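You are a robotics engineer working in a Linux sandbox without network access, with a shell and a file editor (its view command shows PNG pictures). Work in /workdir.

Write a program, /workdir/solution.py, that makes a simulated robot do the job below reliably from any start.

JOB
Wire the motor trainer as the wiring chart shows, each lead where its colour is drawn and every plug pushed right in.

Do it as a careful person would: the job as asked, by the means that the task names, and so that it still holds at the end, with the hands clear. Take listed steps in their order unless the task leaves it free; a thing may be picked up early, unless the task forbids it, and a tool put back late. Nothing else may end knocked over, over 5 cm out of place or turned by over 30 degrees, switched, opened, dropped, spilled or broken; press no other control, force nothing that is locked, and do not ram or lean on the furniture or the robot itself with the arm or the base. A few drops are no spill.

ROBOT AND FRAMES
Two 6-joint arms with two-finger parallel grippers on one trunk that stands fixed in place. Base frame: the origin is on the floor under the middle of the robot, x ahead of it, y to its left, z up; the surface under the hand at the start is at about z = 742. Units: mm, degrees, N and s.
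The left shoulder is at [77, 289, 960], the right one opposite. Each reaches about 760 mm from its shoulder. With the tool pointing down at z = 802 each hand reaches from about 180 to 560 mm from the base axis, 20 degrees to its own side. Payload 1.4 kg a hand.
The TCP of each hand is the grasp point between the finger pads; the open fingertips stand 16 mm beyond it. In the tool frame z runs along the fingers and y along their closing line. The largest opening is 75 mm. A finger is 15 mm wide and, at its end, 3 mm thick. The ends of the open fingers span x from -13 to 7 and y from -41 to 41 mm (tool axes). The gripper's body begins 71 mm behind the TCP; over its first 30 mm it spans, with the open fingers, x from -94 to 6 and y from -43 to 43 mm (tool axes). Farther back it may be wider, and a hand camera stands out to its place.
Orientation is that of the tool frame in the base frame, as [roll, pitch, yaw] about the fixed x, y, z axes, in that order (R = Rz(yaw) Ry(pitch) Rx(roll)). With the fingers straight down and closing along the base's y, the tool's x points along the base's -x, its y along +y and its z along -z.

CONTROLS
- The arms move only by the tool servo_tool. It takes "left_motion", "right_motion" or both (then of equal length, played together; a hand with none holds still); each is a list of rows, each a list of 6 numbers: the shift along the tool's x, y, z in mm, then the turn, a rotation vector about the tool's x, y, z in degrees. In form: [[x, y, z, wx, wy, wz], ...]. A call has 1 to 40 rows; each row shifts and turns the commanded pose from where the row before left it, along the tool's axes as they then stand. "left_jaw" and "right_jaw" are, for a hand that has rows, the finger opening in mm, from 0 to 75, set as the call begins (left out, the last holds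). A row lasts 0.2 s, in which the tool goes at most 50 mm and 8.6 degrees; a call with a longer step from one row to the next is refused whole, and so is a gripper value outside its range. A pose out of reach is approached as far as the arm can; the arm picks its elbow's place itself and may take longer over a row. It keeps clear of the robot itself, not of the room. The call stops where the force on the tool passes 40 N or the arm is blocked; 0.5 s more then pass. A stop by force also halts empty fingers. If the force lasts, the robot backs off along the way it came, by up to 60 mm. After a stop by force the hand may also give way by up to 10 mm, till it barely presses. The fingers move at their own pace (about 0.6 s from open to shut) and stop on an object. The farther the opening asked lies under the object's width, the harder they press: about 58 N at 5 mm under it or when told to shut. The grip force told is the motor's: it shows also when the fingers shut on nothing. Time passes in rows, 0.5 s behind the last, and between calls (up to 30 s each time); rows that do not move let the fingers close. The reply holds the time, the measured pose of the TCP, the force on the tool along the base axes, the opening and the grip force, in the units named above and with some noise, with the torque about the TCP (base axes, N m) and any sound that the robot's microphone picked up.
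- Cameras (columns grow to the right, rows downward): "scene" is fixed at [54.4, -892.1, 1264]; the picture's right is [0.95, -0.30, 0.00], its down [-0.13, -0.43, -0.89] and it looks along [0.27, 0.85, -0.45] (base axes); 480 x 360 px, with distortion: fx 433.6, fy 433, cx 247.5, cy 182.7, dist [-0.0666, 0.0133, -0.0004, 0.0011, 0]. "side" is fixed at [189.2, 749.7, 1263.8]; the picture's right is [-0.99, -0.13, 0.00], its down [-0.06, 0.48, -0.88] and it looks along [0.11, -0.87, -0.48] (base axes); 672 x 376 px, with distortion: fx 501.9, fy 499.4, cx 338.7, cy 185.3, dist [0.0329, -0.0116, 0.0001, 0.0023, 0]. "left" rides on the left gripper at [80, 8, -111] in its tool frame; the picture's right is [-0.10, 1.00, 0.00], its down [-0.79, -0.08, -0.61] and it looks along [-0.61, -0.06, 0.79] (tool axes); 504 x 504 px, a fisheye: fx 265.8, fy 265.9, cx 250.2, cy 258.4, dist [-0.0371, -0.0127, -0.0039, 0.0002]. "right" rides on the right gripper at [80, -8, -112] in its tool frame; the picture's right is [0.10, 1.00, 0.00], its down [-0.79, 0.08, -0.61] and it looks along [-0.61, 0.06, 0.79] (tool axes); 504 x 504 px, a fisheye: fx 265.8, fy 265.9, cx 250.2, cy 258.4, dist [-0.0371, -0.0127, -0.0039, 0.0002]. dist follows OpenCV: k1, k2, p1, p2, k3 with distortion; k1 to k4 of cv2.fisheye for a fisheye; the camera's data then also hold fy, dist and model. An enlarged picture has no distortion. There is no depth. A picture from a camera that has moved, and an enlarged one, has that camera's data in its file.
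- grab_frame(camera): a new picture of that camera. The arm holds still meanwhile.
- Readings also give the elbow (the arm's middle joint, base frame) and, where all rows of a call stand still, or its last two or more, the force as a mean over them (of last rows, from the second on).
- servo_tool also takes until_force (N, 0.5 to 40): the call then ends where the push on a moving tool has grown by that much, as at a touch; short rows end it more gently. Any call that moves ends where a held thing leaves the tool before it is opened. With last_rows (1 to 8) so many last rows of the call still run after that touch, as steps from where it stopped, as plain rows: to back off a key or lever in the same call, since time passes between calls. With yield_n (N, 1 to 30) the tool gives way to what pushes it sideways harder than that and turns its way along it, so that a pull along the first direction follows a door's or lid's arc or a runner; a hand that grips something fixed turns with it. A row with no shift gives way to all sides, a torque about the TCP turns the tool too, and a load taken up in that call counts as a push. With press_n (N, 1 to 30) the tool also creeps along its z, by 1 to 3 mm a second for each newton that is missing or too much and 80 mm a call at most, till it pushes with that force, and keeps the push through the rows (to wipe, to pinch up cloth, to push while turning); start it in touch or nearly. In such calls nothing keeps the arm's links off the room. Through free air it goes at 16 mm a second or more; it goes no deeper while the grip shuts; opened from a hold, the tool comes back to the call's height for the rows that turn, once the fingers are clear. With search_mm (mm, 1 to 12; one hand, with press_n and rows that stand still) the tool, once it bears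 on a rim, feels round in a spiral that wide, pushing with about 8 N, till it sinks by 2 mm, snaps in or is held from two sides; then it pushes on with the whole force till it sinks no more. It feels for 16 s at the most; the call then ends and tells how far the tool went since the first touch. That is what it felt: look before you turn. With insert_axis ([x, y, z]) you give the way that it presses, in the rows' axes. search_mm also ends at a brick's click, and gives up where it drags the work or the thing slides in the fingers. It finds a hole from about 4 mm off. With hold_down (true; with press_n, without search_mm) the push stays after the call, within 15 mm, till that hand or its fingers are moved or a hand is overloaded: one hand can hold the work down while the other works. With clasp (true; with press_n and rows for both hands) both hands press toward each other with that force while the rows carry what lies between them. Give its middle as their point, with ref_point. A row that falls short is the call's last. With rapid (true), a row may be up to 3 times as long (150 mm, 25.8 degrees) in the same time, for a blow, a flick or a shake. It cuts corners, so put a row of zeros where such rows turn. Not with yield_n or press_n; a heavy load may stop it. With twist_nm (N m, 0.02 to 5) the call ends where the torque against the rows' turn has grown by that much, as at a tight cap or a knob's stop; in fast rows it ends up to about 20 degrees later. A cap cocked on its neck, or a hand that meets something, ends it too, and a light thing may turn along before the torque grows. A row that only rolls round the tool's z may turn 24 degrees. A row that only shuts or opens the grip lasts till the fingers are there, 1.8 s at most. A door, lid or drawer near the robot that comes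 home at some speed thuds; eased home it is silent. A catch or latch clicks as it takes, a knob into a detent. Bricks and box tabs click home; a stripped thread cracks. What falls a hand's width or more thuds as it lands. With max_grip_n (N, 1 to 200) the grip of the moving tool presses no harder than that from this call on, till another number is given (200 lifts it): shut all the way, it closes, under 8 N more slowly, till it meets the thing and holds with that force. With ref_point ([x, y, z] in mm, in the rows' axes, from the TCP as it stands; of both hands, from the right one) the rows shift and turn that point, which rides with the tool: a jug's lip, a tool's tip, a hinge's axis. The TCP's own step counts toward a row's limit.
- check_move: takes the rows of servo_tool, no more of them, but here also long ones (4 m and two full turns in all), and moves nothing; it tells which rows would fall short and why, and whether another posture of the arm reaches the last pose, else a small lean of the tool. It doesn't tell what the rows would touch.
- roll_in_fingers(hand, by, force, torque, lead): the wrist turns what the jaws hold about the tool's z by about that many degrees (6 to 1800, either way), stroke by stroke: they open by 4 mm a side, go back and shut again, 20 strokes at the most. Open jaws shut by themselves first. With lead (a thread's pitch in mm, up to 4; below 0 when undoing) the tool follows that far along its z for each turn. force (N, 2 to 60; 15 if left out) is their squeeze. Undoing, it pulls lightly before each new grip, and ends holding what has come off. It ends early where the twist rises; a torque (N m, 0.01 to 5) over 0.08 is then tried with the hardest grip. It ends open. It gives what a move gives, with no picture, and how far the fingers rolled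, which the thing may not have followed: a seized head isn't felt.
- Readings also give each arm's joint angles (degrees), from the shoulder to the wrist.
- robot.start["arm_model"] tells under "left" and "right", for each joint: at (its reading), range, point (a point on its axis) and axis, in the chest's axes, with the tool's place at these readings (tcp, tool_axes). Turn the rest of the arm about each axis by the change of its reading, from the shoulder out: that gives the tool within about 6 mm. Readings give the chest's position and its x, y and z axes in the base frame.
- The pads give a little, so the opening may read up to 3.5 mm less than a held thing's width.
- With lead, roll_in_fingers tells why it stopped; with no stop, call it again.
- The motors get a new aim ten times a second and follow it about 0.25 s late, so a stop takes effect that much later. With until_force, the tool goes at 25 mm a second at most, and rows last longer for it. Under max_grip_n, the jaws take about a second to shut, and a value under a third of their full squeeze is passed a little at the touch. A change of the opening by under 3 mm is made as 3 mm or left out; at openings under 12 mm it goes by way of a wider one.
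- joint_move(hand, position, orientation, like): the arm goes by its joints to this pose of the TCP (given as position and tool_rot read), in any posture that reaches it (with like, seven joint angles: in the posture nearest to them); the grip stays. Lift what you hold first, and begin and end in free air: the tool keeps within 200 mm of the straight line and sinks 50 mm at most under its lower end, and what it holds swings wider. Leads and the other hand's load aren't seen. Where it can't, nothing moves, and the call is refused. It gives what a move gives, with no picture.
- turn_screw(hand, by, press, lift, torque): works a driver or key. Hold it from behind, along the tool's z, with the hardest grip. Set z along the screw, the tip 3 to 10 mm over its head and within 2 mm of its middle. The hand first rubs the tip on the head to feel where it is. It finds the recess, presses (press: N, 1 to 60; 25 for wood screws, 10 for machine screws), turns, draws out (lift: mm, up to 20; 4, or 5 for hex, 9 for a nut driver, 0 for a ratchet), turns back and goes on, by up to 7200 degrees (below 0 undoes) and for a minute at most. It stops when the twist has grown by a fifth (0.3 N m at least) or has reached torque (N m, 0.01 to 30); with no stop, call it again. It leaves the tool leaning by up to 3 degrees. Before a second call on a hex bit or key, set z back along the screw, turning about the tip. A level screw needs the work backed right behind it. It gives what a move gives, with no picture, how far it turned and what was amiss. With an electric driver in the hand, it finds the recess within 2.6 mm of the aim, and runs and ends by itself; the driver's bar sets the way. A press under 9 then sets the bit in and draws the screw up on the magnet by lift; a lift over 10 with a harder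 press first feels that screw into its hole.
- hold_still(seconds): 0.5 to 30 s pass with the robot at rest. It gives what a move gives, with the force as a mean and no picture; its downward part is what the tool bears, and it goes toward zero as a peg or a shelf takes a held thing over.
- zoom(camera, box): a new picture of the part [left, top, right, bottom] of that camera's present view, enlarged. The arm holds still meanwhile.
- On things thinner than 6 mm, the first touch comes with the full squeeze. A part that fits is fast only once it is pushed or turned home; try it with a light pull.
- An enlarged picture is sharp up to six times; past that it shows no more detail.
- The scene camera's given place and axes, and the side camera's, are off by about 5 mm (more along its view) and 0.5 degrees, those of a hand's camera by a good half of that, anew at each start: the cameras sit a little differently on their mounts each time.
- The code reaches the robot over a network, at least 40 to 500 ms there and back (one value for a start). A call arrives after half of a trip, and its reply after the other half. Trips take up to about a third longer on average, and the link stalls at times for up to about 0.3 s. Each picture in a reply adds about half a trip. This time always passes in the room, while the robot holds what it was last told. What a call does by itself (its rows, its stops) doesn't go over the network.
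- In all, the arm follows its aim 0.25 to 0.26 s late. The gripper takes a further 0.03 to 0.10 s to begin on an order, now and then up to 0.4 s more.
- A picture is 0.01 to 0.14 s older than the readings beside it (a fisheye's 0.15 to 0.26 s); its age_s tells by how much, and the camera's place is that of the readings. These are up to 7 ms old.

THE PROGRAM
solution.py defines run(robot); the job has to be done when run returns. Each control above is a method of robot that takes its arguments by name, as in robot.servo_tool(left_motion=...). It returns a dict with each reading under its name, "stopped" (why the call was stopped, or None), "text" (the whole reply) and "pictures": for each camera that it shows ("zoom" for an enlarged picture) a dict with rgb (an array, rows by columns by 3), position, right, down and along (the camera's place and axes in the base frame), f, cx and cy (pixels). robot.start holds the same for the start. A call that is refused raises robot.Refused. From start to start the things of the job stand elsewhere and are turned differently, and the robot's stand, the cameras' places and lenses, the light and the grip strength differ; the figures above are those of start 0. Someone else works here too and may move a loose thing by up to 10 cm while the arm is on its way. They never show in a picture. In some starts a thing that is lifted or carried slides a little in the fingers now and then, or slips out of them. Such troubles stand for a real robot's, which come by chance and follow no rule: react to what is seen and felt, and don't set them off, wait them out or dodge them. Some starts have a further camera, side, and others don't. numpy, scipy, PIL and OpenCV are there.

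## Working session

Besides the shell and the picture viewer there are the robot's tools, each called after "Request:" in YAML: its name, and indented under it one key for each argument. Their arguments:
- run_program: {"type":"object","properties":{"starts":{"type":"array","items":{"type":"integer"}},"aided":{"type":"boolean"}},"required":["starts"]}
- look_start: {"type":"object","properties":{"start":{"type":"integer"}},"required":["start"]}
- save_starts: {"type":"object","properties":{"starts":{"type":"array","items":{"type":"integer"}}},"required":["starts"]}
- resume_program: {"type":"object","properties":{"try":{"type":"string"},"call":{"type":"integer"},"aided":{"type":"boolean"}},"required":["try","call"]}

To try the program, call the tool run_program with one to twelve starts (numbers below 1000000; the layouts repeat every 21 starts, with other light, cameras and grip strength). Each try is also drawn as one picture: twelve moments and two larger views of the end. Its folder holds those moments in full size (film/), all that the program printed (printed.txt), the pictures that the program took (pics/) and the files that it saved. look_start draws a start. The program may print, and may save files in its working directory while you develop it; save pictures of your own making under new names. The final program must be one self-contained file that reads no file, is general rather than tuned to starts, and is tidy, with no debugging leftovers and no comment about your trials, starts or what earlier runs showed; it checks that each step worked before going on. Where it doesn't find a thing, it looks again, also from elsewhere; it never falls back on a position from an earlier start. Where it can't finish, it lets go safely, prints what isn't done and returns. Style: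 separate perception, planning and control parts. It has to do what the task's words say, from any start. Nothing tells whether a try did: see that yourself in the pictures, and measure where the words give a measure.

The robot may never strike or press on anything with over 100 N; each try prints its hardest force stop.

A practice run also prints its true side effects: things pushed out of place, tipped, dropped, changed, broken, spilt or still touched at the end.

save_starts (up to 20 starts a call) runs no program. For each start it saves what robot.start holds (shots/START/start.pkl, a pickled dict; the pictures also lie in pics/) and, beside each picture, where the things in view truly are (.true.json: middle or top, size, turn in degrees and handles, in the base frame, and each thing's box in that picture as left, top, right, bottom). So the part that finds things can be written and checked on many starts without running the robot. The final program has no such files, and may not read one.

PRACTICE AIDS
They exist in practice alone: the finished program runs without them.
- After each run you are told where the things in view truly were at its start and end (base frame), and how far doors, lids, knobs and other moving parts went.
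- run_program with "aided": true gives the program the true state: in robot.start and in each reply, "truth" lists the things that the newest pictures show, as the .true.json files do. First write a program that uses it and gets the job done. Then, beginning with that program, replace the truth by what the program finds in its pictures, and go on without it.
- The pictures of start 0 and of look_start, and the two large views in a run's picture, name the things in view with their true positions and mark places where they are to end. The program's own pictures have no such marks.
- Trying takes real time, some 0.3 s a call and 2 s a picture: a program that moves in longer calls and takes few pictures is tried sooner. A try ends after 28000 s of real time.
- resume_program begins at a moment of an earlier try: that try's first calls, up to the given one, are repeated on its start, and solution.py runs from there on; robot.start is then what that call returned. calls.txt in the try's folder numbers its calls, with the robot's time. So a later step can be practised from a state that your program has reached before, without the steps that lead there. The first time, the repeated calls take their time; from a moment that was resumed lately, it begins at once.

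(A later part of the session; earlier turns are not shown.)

Request:
run_program:
  starts: [107,108,111,114,116,119,120,121,122,123,124,125]
  aided: true

```text
start 107: the program ran to its end; ended at 1200 s after 743 calls; force stops 0; side effects: none; picture: runs/032_start107/film.png
truly, at the start (base frame, mm): red patch lead middle [311.0, 361.0, 745.0]; red plug middle [314.0, 264.0, 748.0], turned 15.0 degrees; red plug middle [354.0, 274.0, 748.0], turned 15.0 degrees; black patch lead middle [442.0, 322.0, 745.0]; black plug middle [418.0, 228.0, 748.0], turned 0.0 degrees; black plug middle [460.0, 227.0, 748.0], turned 174.0 degrees; yellow patch lead middle [507.0, 318.0, 745.0]; yellow plug middle [509.0, 221.0, 748.0], turned 15.0 degrees; yellow plug middle [550.0, 231.0, 748.0], turned 15.0 degrees; green patch lead middle [335.0, -299.0, 745.0]; green plug middle [296.0, -210.0, 748.0], turned -170.0 degrees; green plug middle [337.0, -203.0, 748.0], turned 12.0 degrees; blue patch lead middle [401.0, -311.0, 745.0]; blue plug middle [381.0, -216.0, 748.0], turned 0.0 degrees; blue plug middle [423.0, -216.0, 748.0], turned 179.0 degrees; orange patch lead middle [491.0, -317.0, 745.0]
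truly, at the end (base frame, mm): red patch lead middle [537.0, 79.0, 853.0]; red plug middle [498.0, 128.0, 803.0], turned -93.0 degrees; red plug middle [501.0, 31.0, 803.0], turned -35.0 degrees; black patch lead middle [451.0, 37.0, 838.0]; black plug middle [494.0, 88.0, 803.0], turned 25.0 degrees; black plug middle [458.0, 34.0, 803.0], turned -100.0 degrees; yellow patch lead middle [388.0, 87.0, 821.0]; yellow plug middle [398.0, 39.0, 803.0], turned 139.0 degrees; yellow plug middle [406.0, 135.0, 803.0], turned -63.0 degrees; green patch lead middle [397.0, 55.0, 824.0]; green plug middle [403.0, 95.0, 803.0], turned -167.0 degrees; green plug middle [394.0, -6.0, 803.0], turned -41.0 degrees; blue patch lead middle [434.0, -7.0, 831.0]; blue plug middle [389.0, -62.0, 803.0], turned -31.0 degrees; blue plug middle [498.0, -15.0, 803.0], turned 63.0 degrees; orange patch lead middle [424.0, -91.0, 829.0]

start 108: the program ran to its end; ended at 1083 s after 654 calls; force stops 0; side effects: none; picture: runs/032_start108/film.png
truly, at the start (base frame, mm): red patch lead middle [320.0, 318.0, 745.0]; red plug middle [308.0, 222.0, 748.0], turned 6.0 degrees; red plug middle [349.0, 226.0, 748.0], turned 6.0 degrees; black patch lead middle [421.0, 268.0, 745.0]; black plug middle [388.0, 177.0, 748.0], turned -6.0 degrees; black plug middle [429.0, 172.0, 748.0], turned 169.0 degrees; yellow patch lead middle [545.0, 288.0, 745.0]; yellow plug middle [499.0, 203.0, 748.0], turned -14.0 degrees; yellow plug middle [539.0, 192.0, 748.0], turned -14.0 degrees; green patch lead middle [377.0, -335.0, 746.0]; green plug middle [316.0, -252.0, 748.0], turned 25.0 degrees; green plug middle [359.0, -247.0, 748.0], turned 28.0 degrees; blue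 patch lead middle [429.0, -326.0, 746.0]; blue plug middle [400.0, -241.0, 748.0], turned -140.0 degrees; blue plug middle [438.0, -222.0, 748.0], turned -175.0 degrees; orange patch lead middle [515.0, -321.0, 745.0]
truly, at the end (base frame, mm): red patch lead middle [513.0, -69.0, 819.0]; red plug middle [492.0, -100.0, 803.0], turned 27.0 degrees; red plug middle [476.0, -5.0, 803.0], turned -128.0 degrees; black patch lead middle [494.0, -78.0, 845.0]; black plug middle [448.0, -102.0, 803.0], turned 70.0 degrees; black plug middle [478.0, -45.0, 803.0], turned -29.0 degrees; yellow patch lead middle [377.0, -44.0, 835.0]; yellow plug middle [388.0, -104.0, 803.0], turned 118.0 degrees; yellow plug middle [384.0, -8.0, 803.0], turned -81.0 degrees; green patch lead middle [417.0, -96.0, 827.0]; green plug middle [386.0, -48.0, 803.0], turned 59.0 degrees; green plug middle [390.0, -150.0, 803.0], turned -146.0 degrees; blue patch lead middle [444.0, -181.0, 888.0]; blue plug middle [392.0, -206.0, 805.0], turned 154.0 degrees; blue plug middle [493.0, -146.0, 803.0], turned -117.0 degrees; orange patch lead middle [400.0, -299.0, 791.0]

start 111: the program ran to its end; ended at 1271 s after 769 calls; force stops 0; side effects: none; picture: runs/032_start111/film.png
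truly, at the start (base frame, mm): red patch lead middle [325.0, 331.0, 745.0]; red plug middle [326.0, 234.0, 748.0], turned 14.0 degrees; red plug middle [367.0, 243.0, 748.0], turned 14.0 degrees; black patch lead middle [442.0, 333.0, 745.0]; black plug middle [408.0, 243.0, 748.0], turned -6.0 degrees; black plug middle [450.0, 237.0, 748.0], turned 168.0 degrees; yellow patch lead middle [557.0, 331.0, 745.0]; yellow plug middle [517.0, 242.0, 748.0], turned -10.0 degrees; yellow plug middle [558.0, 234.0, 748.0], turned -10.0 degrees; green patch lead middle [389.0, -275.0, 746.0]; green plug middle [317.0, -211.0, 748.0], turned 36.0 degrees; green plug middle [350.0, -186.0, 748.0], turned 36.0 degrees; blue patch lead middle [415.0, -285.0, 746.0]; blue plug middle [404.0, -188.0, 748.0], turned -175.0 degrees; blue plug middle [447.0, -194.0, 748.0], turned 174.0 degrees; orange patch lead middle [501.0, -320.0, 745.0]
truly, at the end (base frame, mm): red patch lead middle [511.0, 70.0, 823.0]; red plug middle [482.0, 36.0, 803.0], turned 5.0 degrees; red plug middle [480.0, 132.0, 803.0], turned -126.0 degrees; black patch lead middle [450.0, 24.0, 840.0]; black plug middle [476.0, 93.0, 803.0], turned 7.0 degrees; black plug middle [438.0, 40.0, 803.0], turned 1.0 degrees; yellow patch lead middle [352.0, 94.0, 831.0]; yellow plug middle [379.0, 46.0, 803.0], turned -96.0 degrees; yellow plug middle [388.0, 142.0, 803.0], turned -76.0 degrees; green patch lead middle [382.0, 35.0, 822.0]; green plug middle [374.0, 1.0, 803.0], turned -38.0 degrees; green plug middle [384.0, 102.0, 803.0], turned 109.0 degrees; blue patch lead middle [437.0, -67.0, 823.0]; blue plug middle [368.0, -55.0, 803.0], turned -50.0 degrees; blue plug middle [477.0, -10.0, 803.0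], turned 105.0 degrees; orange patch lead middle [411.0, -60.0, 878.0]

start 114: the program ran to its end; ended at 978 s after 589 calls; force stops 0; side effects: none; picture: runs/032_start114/film.png
truly, at the start (base frame, mm): red patch lead middle [462.0, 220.0, 745.0]; red plug middle [427.0, 129.0, 748.0], turned -8.0 degrees; red plug middle [468.0, 123.0, 748.0], turned -8.0 degrees; black patch lead middle [541.0, 231.0, 745.0]; black plug middle [508.0, 140.0, 748.0], turned -6.0 degrees; black plug middle [550.0, 135.0, 748.0], turned 169.0 degrees; yellow patch lead middle [684.0, 214.0, 745.0]; yellow plug middle [653.0, 122.0, 748.0], turned -4.0 degrees; yellow plug middle [695.0, 118.0, 748.0], turned -4.0 degrees; green patch lead middle [459.0, -378.0, 745.0]; green plug middle [397.0, -303.0, 748.0], turned -157.0 degrees; green plug middle [435.0, -284.0, 748.0], turned 29.0 degrees; blue patch lead middle [540.0, -423.0, 746.0]; blue plug middle [518.0, -328.0, 748.0], turned 0.0 degrees; blue plug middle [561.0, -329.0, 748.0], turned -1.0 degrees; orange patch lead middle [580.0, -384.0, 745.0]
truly, at the end (base frame, mm): red patch lead middle [413.0, 20.0, 782.0]; red plug middle [358.0, 6.0, 651.0], turned -44.0 degrees; red plug middle [523.0, 37.0, 803.0], turned -31.0 degrees; black patch lead middle [456.0, 34.0, 810.0]; black plug middle [525.0, -3.0, 803.0], turned -4.0 degrees; black plug middle [503.0, 80.0, 748.0], turned 63.0 degrees; yellow patch lead middle [684.0, 214.0, 745.0]; yellow plug middle [653.0, 122.0, 748.0], turned -4.0 degrees; yellow plug middle [695.0, 118.0, 748.0], turned -4.0 degrees; green patch lead middle [459.0, -378.0, 745.0]; green plug middle [397.0, -303.0, 748.0], turned -157.0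 degrees; green plug middle [435.0, -284.0, 748.0], turned 29.0 degrees; blue patch lead middle [540.0, -423.0, 746.0]; blue plug middle [518.0, -328.0, 748.0], turned 0.0 degrees; blue plug middle [561.0, -329.0, 748.0], turned -1.0 degrees; orange patch lead middle [580.0, -384.0, 745.0]

start 116: the program ran to its end; ended at 1329 s after 765 calls; force stops 0; side effects: mt orange lead a is still touched; mt black lead is still touched; mt blue lead is still touched; mt orange lead is still touched; picture: runs/032_start116/film.png
truly, at the start (base frame, mm): red patch lead middle [403.0, 345.0, 746.0]; red plug middle [342.0, 263.0, 748.0], turned 152.0 degrees; red plug middle [383.0, 256.0, 748.0], turned 151.0 degrees; black patch lead middle [456.0, 359.0, 746.0]; black plug middle [428.0, 269.0, 748.0], turned -3.0 degrees; black plug middle [465.0, 262.0, 748.0], turned -8.0 degrees; yellow patch lead middle [657.0, 314.0, 745.0]; yellow plug middle [601.0, 237.0, 748.0], turned -24.0 degrees; yellow plug middle [638.0, 218.0, 748.0], turned 146.0 degrees; green patch lead middle [362.0, -312.0, 745.0]; green plug middle [343.0, -217.0, 748.0], turned 177.0 degrees; green plug middle [385.0, -218.0, 748.0], turned -1.0 degrees; blue patch lead middle [497.0, -293.0, 745.0]; blue plug middle [445.0, -212.0, 748.0], turned 21.0 degrees; blue plug middle [484.0, -197.0, 748.0], turned -160.0 degrees; orange patch lead middle [599.0, -305.0, 745.0]
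truly, at the end (base frame, mm): red patch lead middle [507.0, 74.0, 821.0]; red plug middle [533.0, 30.0, 803.0], turned -6.0 degrees; red plug middle [527.0, 127.0, 803.0], turned 19.0 degrees; black patch lead middle [492.0, 36.0, 838.0]; black plug middle [525.0, 87.0, 803.0], turned 21.0 degrees; black plug middle [489.0, 33.0, 803.0], turned -35.0 degrees; yellow patch lead middle [495.0, 157.0, 782.0]; yellow plug middle [436.0, 133.0, 803.0], turned 106.0 degrees; yellow plug middle [623.0, 197.0, 748.0], turned 113.0 degrees; green patch lead middle [458.0, 45.0, 842.0]; green plug middle [433.0, 93.0, 803.0], turned -66.0 degrees; green plug middle [426.0, -8.0, 803.0], turned -42.0 degrees; blue patch lead middle [457.0, -8.0, 853.0]; blue plug middle [530.0, -15.0, 803.0], turned -97.0 degrees; blue plug middle [422.0, -64.0, 803.0], turned -137.0 degrees; orange patch lead middle [430.0, -50.0, 879.0]

start 119: the program ran to its end; ended at 1068 s after 664 calls; force stops 0; side effects: none; picture: runs/032_start119/film.png
truly, at the start (base frame, mm): red patch lead middle [308.0, 398.0, 745.0]; red plug middle [278.0, 305.0, 748.0], turned -5.0 degrees; red plug middle [320.0, 301.0, 748.0], turned -5.0 degrees; black patch lead middle [372.0, 368.0, 745.0]; black plug middle [352.0, 273.0, 748.0], turned 1.0 degrees; black plug middle [394.0, 273.0, 748.0], turned 179.0 degrees; yellow patch lead middle [478.0, 417.0, 745.0]; yellow plug middle [442.0, 327.0, 748.0], turned -8.0 degrees; yellow plug middle [484.0, 320.0, 748.0], turned -7.0 degrees; green patch lead middle [296.0, -268.0, 745.0]; green plug middle [259.0, -178.0, 748.0], turned -172.0 degrees; green plug middle [301.0, -171.0, 748.0], turned 10.0 degrees; blue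 patch lead middle [378.0, -237.0, 745.0]; blue plug middle [359.0, -142.0, 748.0], turned -1.0 degrees; blue plug middle [401.0, -143.0, 748.0], turned 178.0 degrees; orange patch lead middle [478.0, -248.0, 745.0]
truly, at the end (base frame, mm): red patch lead middle [440.0, 135.0, 825.0]; red plug middle [410.0, 191.0, 803.0], turned -127.0 degrees; red plug middle [427.0, 96.0, 803.0], turned -97.0 degrees; black patch lead middle [437.0, 96.0, 856.0]; black plug middle [383.0, 93.0, 803.0], turned 75.0 degrees; black plug middle [412.0, 151.0, 803.0], turned -143.0 degrees; yellow patch lead middle [285.0, 136.0, 865.0]; yellow plug middle [323.0, 90.0, 803.0], turned -156.0 degrees; yellow plug middle [318.0, 186.0, 803.0], turned -95.0 degrees; green patch lead middle [290.0, 116.0, 867.0]; green plug middle [325.0, 44.0, 803.0], turned -24.0 degrees; green plug middle [320.0, 146.0, 803.0], turned -120.0 degrees; blue patch lead middle [392.0, -18.0, 835.0]; blue plug middle [328.0, -12.0, 803.0], turned -21.0 degrees; blue plug middle [429.0, 50.0, 803.0], turned 143.0 degrees; orange patch lead middle [335.0, 11.0, 863.0]

start 120: the program ran to its end; ended at 1295 s after 783 calls; force stops 0; side effects: none; picture: runs/032_start120/film.png
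truly, at the start (base frame, mm): red patch lead middle [285.0, 280.0, 745.0]; red plug middle [270.0, 185.0, 748.0], turned 4.0 degrees; red plug middle [312.0, 187.0, 748.0], turned 4.0 degrees; black patch lead middle [404.0, 307.0, 745.0]; black plug middle [361.0, 221.0, 748.0], turned 154.0 degrees; black plug middle [402.0, 211.0, 748.0], turned -11.0 degrees; yellow patch lead middle [455.0, 311.0, 746.0]; yellow plug middle [450.0, 214.0, 748.0], turned 6.0 degrees; yellow plug middle [492.0, 222.0, 748.0], turned 13.0 degrees; green patch lead middle [247.0, -337.0, 745.0]; green plug middle [228.0, -242.0, 748.0], turned 177.0 degrees; green plug middle [270.0, -243.0, 748.0], turned -1.0 degrees; blue patch lead middle [333.0, -361.0, 745.0]; blue plug middle [326.0, -264.0, 748.0], turned -8.0 degrees; blue plug middle [368.0, -270.0, 748.0], turned 171.0 degrees; orange patch lead middle [427.0, -343.0, 745.0]
truly, at the end (base frame, mm): red patch lead middle [471.0, 21.0, 834.0]; red plug middle [438.0, 82.0, 803.0], turned -79.0 degrees; red plug middle [438.0, -15.0, 803.0], turned -85.0 degrees; black patch lead middle [381.0, 17.0, 816.0]; black plug middle [433.0, 42.0, 803.0], turned -6.0 degrees; black plug middle [347.0, -29.0, 800.0], turned -47.0 degrees; yellow patch lead middle [340.0, 44.0, 825.0]; yellow plug middle [334.0, -1.0, 803.0], turned 107.0 degrees; yellow plug middle [347.0, 94.0, 803.0], turned -63.0 degrees; green patch lead middle [299.0, -2.0, 855.0]; green plug middle [342.0, 54.0, 803.0], turned 40.0 degrees; green plug middle [328.0, -47.0, 803.0], turned -37.0 degrees; blue patch lead middle [295.0, -147.0, 793.0]; blue plug middle [321.0, -103.0, 803.0], turned 156.0 degrees; blue plug middle [404.0, -188.0, 749.0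], turned 81.0 degrees; orange patch lead middle [427.0, -343.0, 745.0]

start 121: the program ran to its end; ended at 1153 s after 739 calls; force stops 0; side effects: none; picture: runs/032_start121/film.png
truly, at the start (base frame, mm): red patch lead middle [310.0, 296.0, 745.0]; red plug middle [321.0, 199.0, 748.0], turned 19.0 degrees; red plug middle [361.0, 213.0, 748.0], turned 19.0 degrees; black patch lead middle [447.0, 301.0, 745.0]; black plug middle [407.0, 213.0, 748.0], turned -11.0 degrees; black plug middle [447.0, 204.0, 748.0], turned 164.0 degrees; yellow patch lead middle [539.0, 286.0, 745.0]; yellow plug middle [502.0, 196.0, 748.0], turned -8.0 degrees; yellow plug middle [543.0, 189.0, 748.0], turned -8.0 degrees; green patch lead middle [307.0, -348.0, 745.0]; green plug middle [290.0, -253.0, 748.0], turned 177.0 degrees; green plug middle [332.0, -254.0, 748.0], turned -1.0 degrees; blue patch lead middle [398.0, -366.0, 745.0]; blue plug middle [381.0, -270.0, 748.0], turned -2.0 degrees; blue plug middle [423.0, -272.0, 748.0], turned 177.0 degrees; orange patch lead middle [520.0, -359.0, 745.0]
truly, at the end (base frame, mm): red patch lead middle [531.0, 43.0, 875.0]; red plug middle [501.0, -8.0, 803.0], turned 179.0 degrees; red plug middle [497.0, 88.0, 803.0], turned -117.0 degrees; black patch lead middle [449.0, 3.0, 830.0]; black plug middle [494.0, 49.0, 803.0], turned 20.0 degrees; black plug middle [457.0, -4.0, 803.0], turned -103.0 degrees; yellow patch lead middle [436.0, 54.0, 821.0]; yellow plug middle [397.0, 1.0, 803.0], turned 69.0 degrees; yellow plug middle [405.0, 96.0, 803.0], turned -78.0 degrees; green patch lead middle [394.0, 36.0, 827.0]; green plug middle [402.0, 56.0, 803.0], turned 38.0 degrees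; green plug middle [393.0, -45.0, 803.0], turned -30.0 degrees; blue patch lead middle [442.0, -52.0, 829.0]; blue plug middle [497.0, -54.0, 803.0], turned 42.0 degrees; blue plug middle [389.0, -101.0, 803.0], turned -145.0 degrees; orange patch lead middle [432.0, -126.0, 878.0]

start 122: the program ran to its end; ended at 1264 s after 805 calls; force stops 2, the hardest at 47 N; side effects: none; picture: runs/032_start122/film.png
truly, at the start (base frame, mm): red patch lead middle [323.0, 340.0, 745.0]; red plug middle [297.0, 246.0, 748.0], turned -3.0 degrees; red plug middle [338.0, 244.0, 748.0], turned -3.0 degrees; black patch lead middle [395.0, 356.0, 745.0]; black plug middle [382.0, 260.0, 748.0], turned 6.0 degrees; black plug middle [424.0, 263.0, 748.0], turned -179.0 degrees; yellow patch lead middle [507.0, 346.0, 745.0]; yellow plug middle [507.0, 249.0, 748.0], turned 14.0 degrees; yellow plug middle [547.0, 258.0, 748.0], turned 14.0 degrees; green patch lead middle [310.0, -287.0, 745.0]; green plug middle [319.0, -190.0, 748.0], turned 161.0 degrees; green plug middle [359.0, -203.0, 748.0], turned -17.0 degrees; blue patch lead middle [421.0, -294.0, 745.0]; blue plug middle [405.0, -198.0, 748.0], turned -2.0 degrees; blue plug middle [447.0, -200.0, 748.0], turned 177.0 degrees; orange patch lead middle [509.0, -291.0, 745.0]
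truly, at the end (base frame, mm): red patch lead middle [524.0, 99.0, 871.0]; red plug middle [501.0, 43.0, 803.0], turned 155.0 degrees; red plug middle [478.0, 137.0, 803.0], turned -141.0 degrees; black patch lead middle [459.0, 29.0, 825.0]; black plug middle [458.0, 38.0, 803.0], turned 98.0 degrees; black plug middle [483.0, 97.0, 803.0], turned -149.0 degrees; yellow patch lead middle [394.0, 96.0, 851.0]; yellow plug middle [398.0, 31.0, 803.0], turned 118.0 degrees; yellow plug middle [387.0, 126.0, 803.0], turned -93.0 degrees; green patch lead middle [431.0, 42.0, 828.0]; green plug middle [392.0, 86.0, 803.0], turned 93.0 degrees; green plug middle [404.0, -15.0, 803.0], turned -25.0 degrees; blue patch lead middle [438.0, -7.0, 867.0]; blue plug middle [410.0, -71.0, 803.0], turned -39.0 degrees; blue plug middle [507.0, -3.0, 803.0], turned 119.0 degrees; orange patch lead middle [427.0, -64.0, 887.0]

start 123: the program ran to its end; ended at 1378 s after 621 calls; force stops 0; side effects: none; picture: runs/032_start123/film.png
truly, at the start (base frame, mm): red patch lead middle [403.0, 350.0, 745.0]; red plug middle [356.0, 265.0, 748.0], turned 162.0 degrees; red plug middle [396.0, 253.0, 748.0], turned -146.0 degrees; black patch lead middle [392.0, 250.0, 745.0]; black plug middle [341.0, 169.0, 748.0], turned -16.0 degrees; black plug middle [380.0, 154.0, 748.0], turned 11.0 degrees; yellow patch lead middle [589.0, 314.0, 745.0]; yellow plug middle [607.0, 218.0, 748.0], turned 24.0 degrees; yellow plug middle [645.0, 235.0, 748.0], turned 25.0 degrees; green patch lead middle [404.0, -292.0, 745.0]; green plug middle [361.0, -205.0, 748.0], turned -167.0 degrees; green plug middle [401.0, -195.0, 748.0], turned 15.0 degrees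; blue patch lead middle [492.0, -309.0, 746.0]; blue plug middle [456.0, -217.0, 748.0], turned 8.0 degrees; blue plug middle [492.0, -215.0, 748.0], turned 9.0 degrees; orange patch lead middle [544.0, -298.0, 747.0]
truly, at the end (base frame, mm): red patch lead middle [537.0, 102.0, 821.0]; red plug middle [562.0, 36.0, 803.0], turned 144.0 degrees; red plug middle [548.0, 132.0, 803.0], turned 8.0 degrees; black patch lead middle [543.0, 21.0, 831.0]; black plug middle [549.0, 92.0, 803.0], turned 29.0 degrees; black plug middle [518.0, 36.0, 803.0], turned -6.0 degrees; yellow patch lead middle [537.0, 140.0, 829.0]; yellow plug middle [456.0, 131.0, 803.0], turned 112.0 degrees; yellow plug middle [636.0, 200.0, 751.0], turned -56.0 degrees; green patch lead middle [494.0, 60.0, 832.0]; green plug middle [457.0, 91.0, 803.0], turned 42.0 degrees; green plug middle [459.0, -11.0, 803.0], turned -40.0 degrees; blue patch lead middle [415.0, -103.0, 798.0]; blue plug middle [460.0, -67.0, 803.0], turned -61.0 degrees; blue plug middle [405.0, -117.0, 790.0], turned 129.0 degrees; orange patch lead middle [449.0, -153.0, 764.0]

start 124: the program ran to its end; ended at 1088 s after 619 calls; force stops 0; side effects: none; picture: runs/032_start124/film.png
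truly, at the start (base frame, mm): red patch lead middle [204.0, 250.0, 745.0]; red plug middle [186.0, 154.0, 748.0], turned 3.0 degrees; red plug middle [228.0, 156.0, 748.0], turned 3.0 degrees; black patch lead middle [348.0, 255.0, 745.0]; black plug middle [301.0, 171.0, 748.0], turned -15.0 degrees; black plug middle [341.0, 158.0, 748.0], turned 159.0 degrees; yellow patch lead middle [415.0, 251.0, 745.0]; yellow plug middle [399.0, 155.0, 748.0], turned 4.0 degrees; yellow plug middle [441.0, 157.0, 748.0], turned 5.0 degrees; green patch lead middle [247.0, -406.0, 745.0]; green plug middle [224.0, -312.0, 748.0], turned 180.0 degrees; green plug middle [266.0, -311.0, 748.0], turned 2.0 degrees; blue patch lead middle [322.0, -393.0, 745.0]; blue plug middle [312.0, -297.0, 748.0], turned -6.0 degrees; blue plug middle [353.0, -301.0, 748.0], turned 173.0 degrees; orange patch lead middle [427.0, -385.0, 745.0]
truly, at the end (base frame, mm): red patch lead middle [434.0, -29.0, 852.0]; red plug middle [395.0, -67.0, 803.0], turned 160.0 degrees; red plug middle [398.0, 29.0, 803.0], turned -122.0 degrees; black patch lead middle [351.0, -4.0, 829.0]; black plug middle [351.0, -60.0, 803.0], turned 165.0 degrees; black plug middle [392.0, -10.0, 803.0], turned 17.0 degrees; yellow patch lead middle [318.0, 14.0, 858.0]; yellow plug middle [292.0, -51.0, 803.0], turned 107.0 degrees; yellow plug middle [307.0, 44.0, 803.0], turned -69.0 degrees; green patch lead middle [301.0, -10.0, 831.0]; green plug middle [285.0, -96.0, 803.0], turned -64.0 degrees; green plug middle [301.0, 5.0, 803.0], turned 167.0 degrees; blue patch lead middle [325.0, -105.0, 840.0]; blue plug middle [387.0, -113.0, 803.0], turned 50.0 degrees; blue plug middle [276.0, -151.0,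 803.0], turned -143.0 degrees; orange patch lead middle [326.0, -183.0, 872.0]

start 125: the program ran to its end; ended at 1002 s after 628 calls; force stops 0; side effects: none; picture: runs/032_start125/film.png
truly, at the start (base frame, mm): red patch lead middle [298.0, 197.0, 745.0]; red plug middle [321.0, 102.0, 748.0], turned 27.0 degrees; red plug middle [358.0, 121.0, 748.0], turned 27.0 degrees; black patch lead middle [436.0, 220.0, 745.0]; black plug middle [417.0, 125.0, 748.0], turned 3.0 degrees; black plug middle [459.0, 126.0, 748.0], turned 178.0 degrees; yellow patch lead middle [510.0, 216.0, 745.0]; yellow plug middle [541.0, 124.0, 748.0], turned 33.0 degrees; yellow plug middle [577.0, 146.0, 748.0], turned 33.0 degrees; green patch lead middle [311.0, -424.0, 745.0]; green plug middle [300.0, -327.0, 748.0], turned 173.0 degrees; green plug middle [342.0, -332.0, 748.0], turned -5.0 degrees; blue patch lead middle [440.0, -405.0, 745.0]; blue plug middle [406.0, -314.0, 748.0], turned 8.0 degrees; blue plug middle [448.0, -308.0, 748.0], turned -173.0 degrees; orange patch lead middle [560.0, -388.0, 745.0]
truly, at the end (base frame, mm): red patch lead middle [517.0, -23.0, 822.0]; red plug middle [469.0, 25.0, 803.0], turned -141.0 degrees; red plug middle [481.0, -71.0, 803.0], turned -79.0 degrees; black patch lead middle [463.0, -83.0, 826.0]; black plug middle [469.0, -15.0, 803.0], turned 4.0 degrees; black plug middle [437.0, -71.0, 803.0], turned 35.0 degrees; yellow patch lead middle [414.0, 0.0, 847.0]; yellow plug middle [377.0, 25.0, 803.0], turned -96.0 degrees; yellow plug middle [377.0, -71.0, 803.0], turned -8.0 degrees; green patch lead middle [416.0, -54.0, 829.0]; green plug middle [377.0, -15.0, 803.0], turned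 1.0 degrees; green plug middle [377.0, -117.0, 803.0], turned -37.0 degrees; blue patch lead middle [417.0, -115.0, 842.0]; blue plug middle [481.0, -117.0, 803.0], turned 33.0 degrees; blue plug middle [378.0, -173.0, 803.0], turned -136.0 degrees; orange patch lead middle [427.0, -170.0, 888.0]
```

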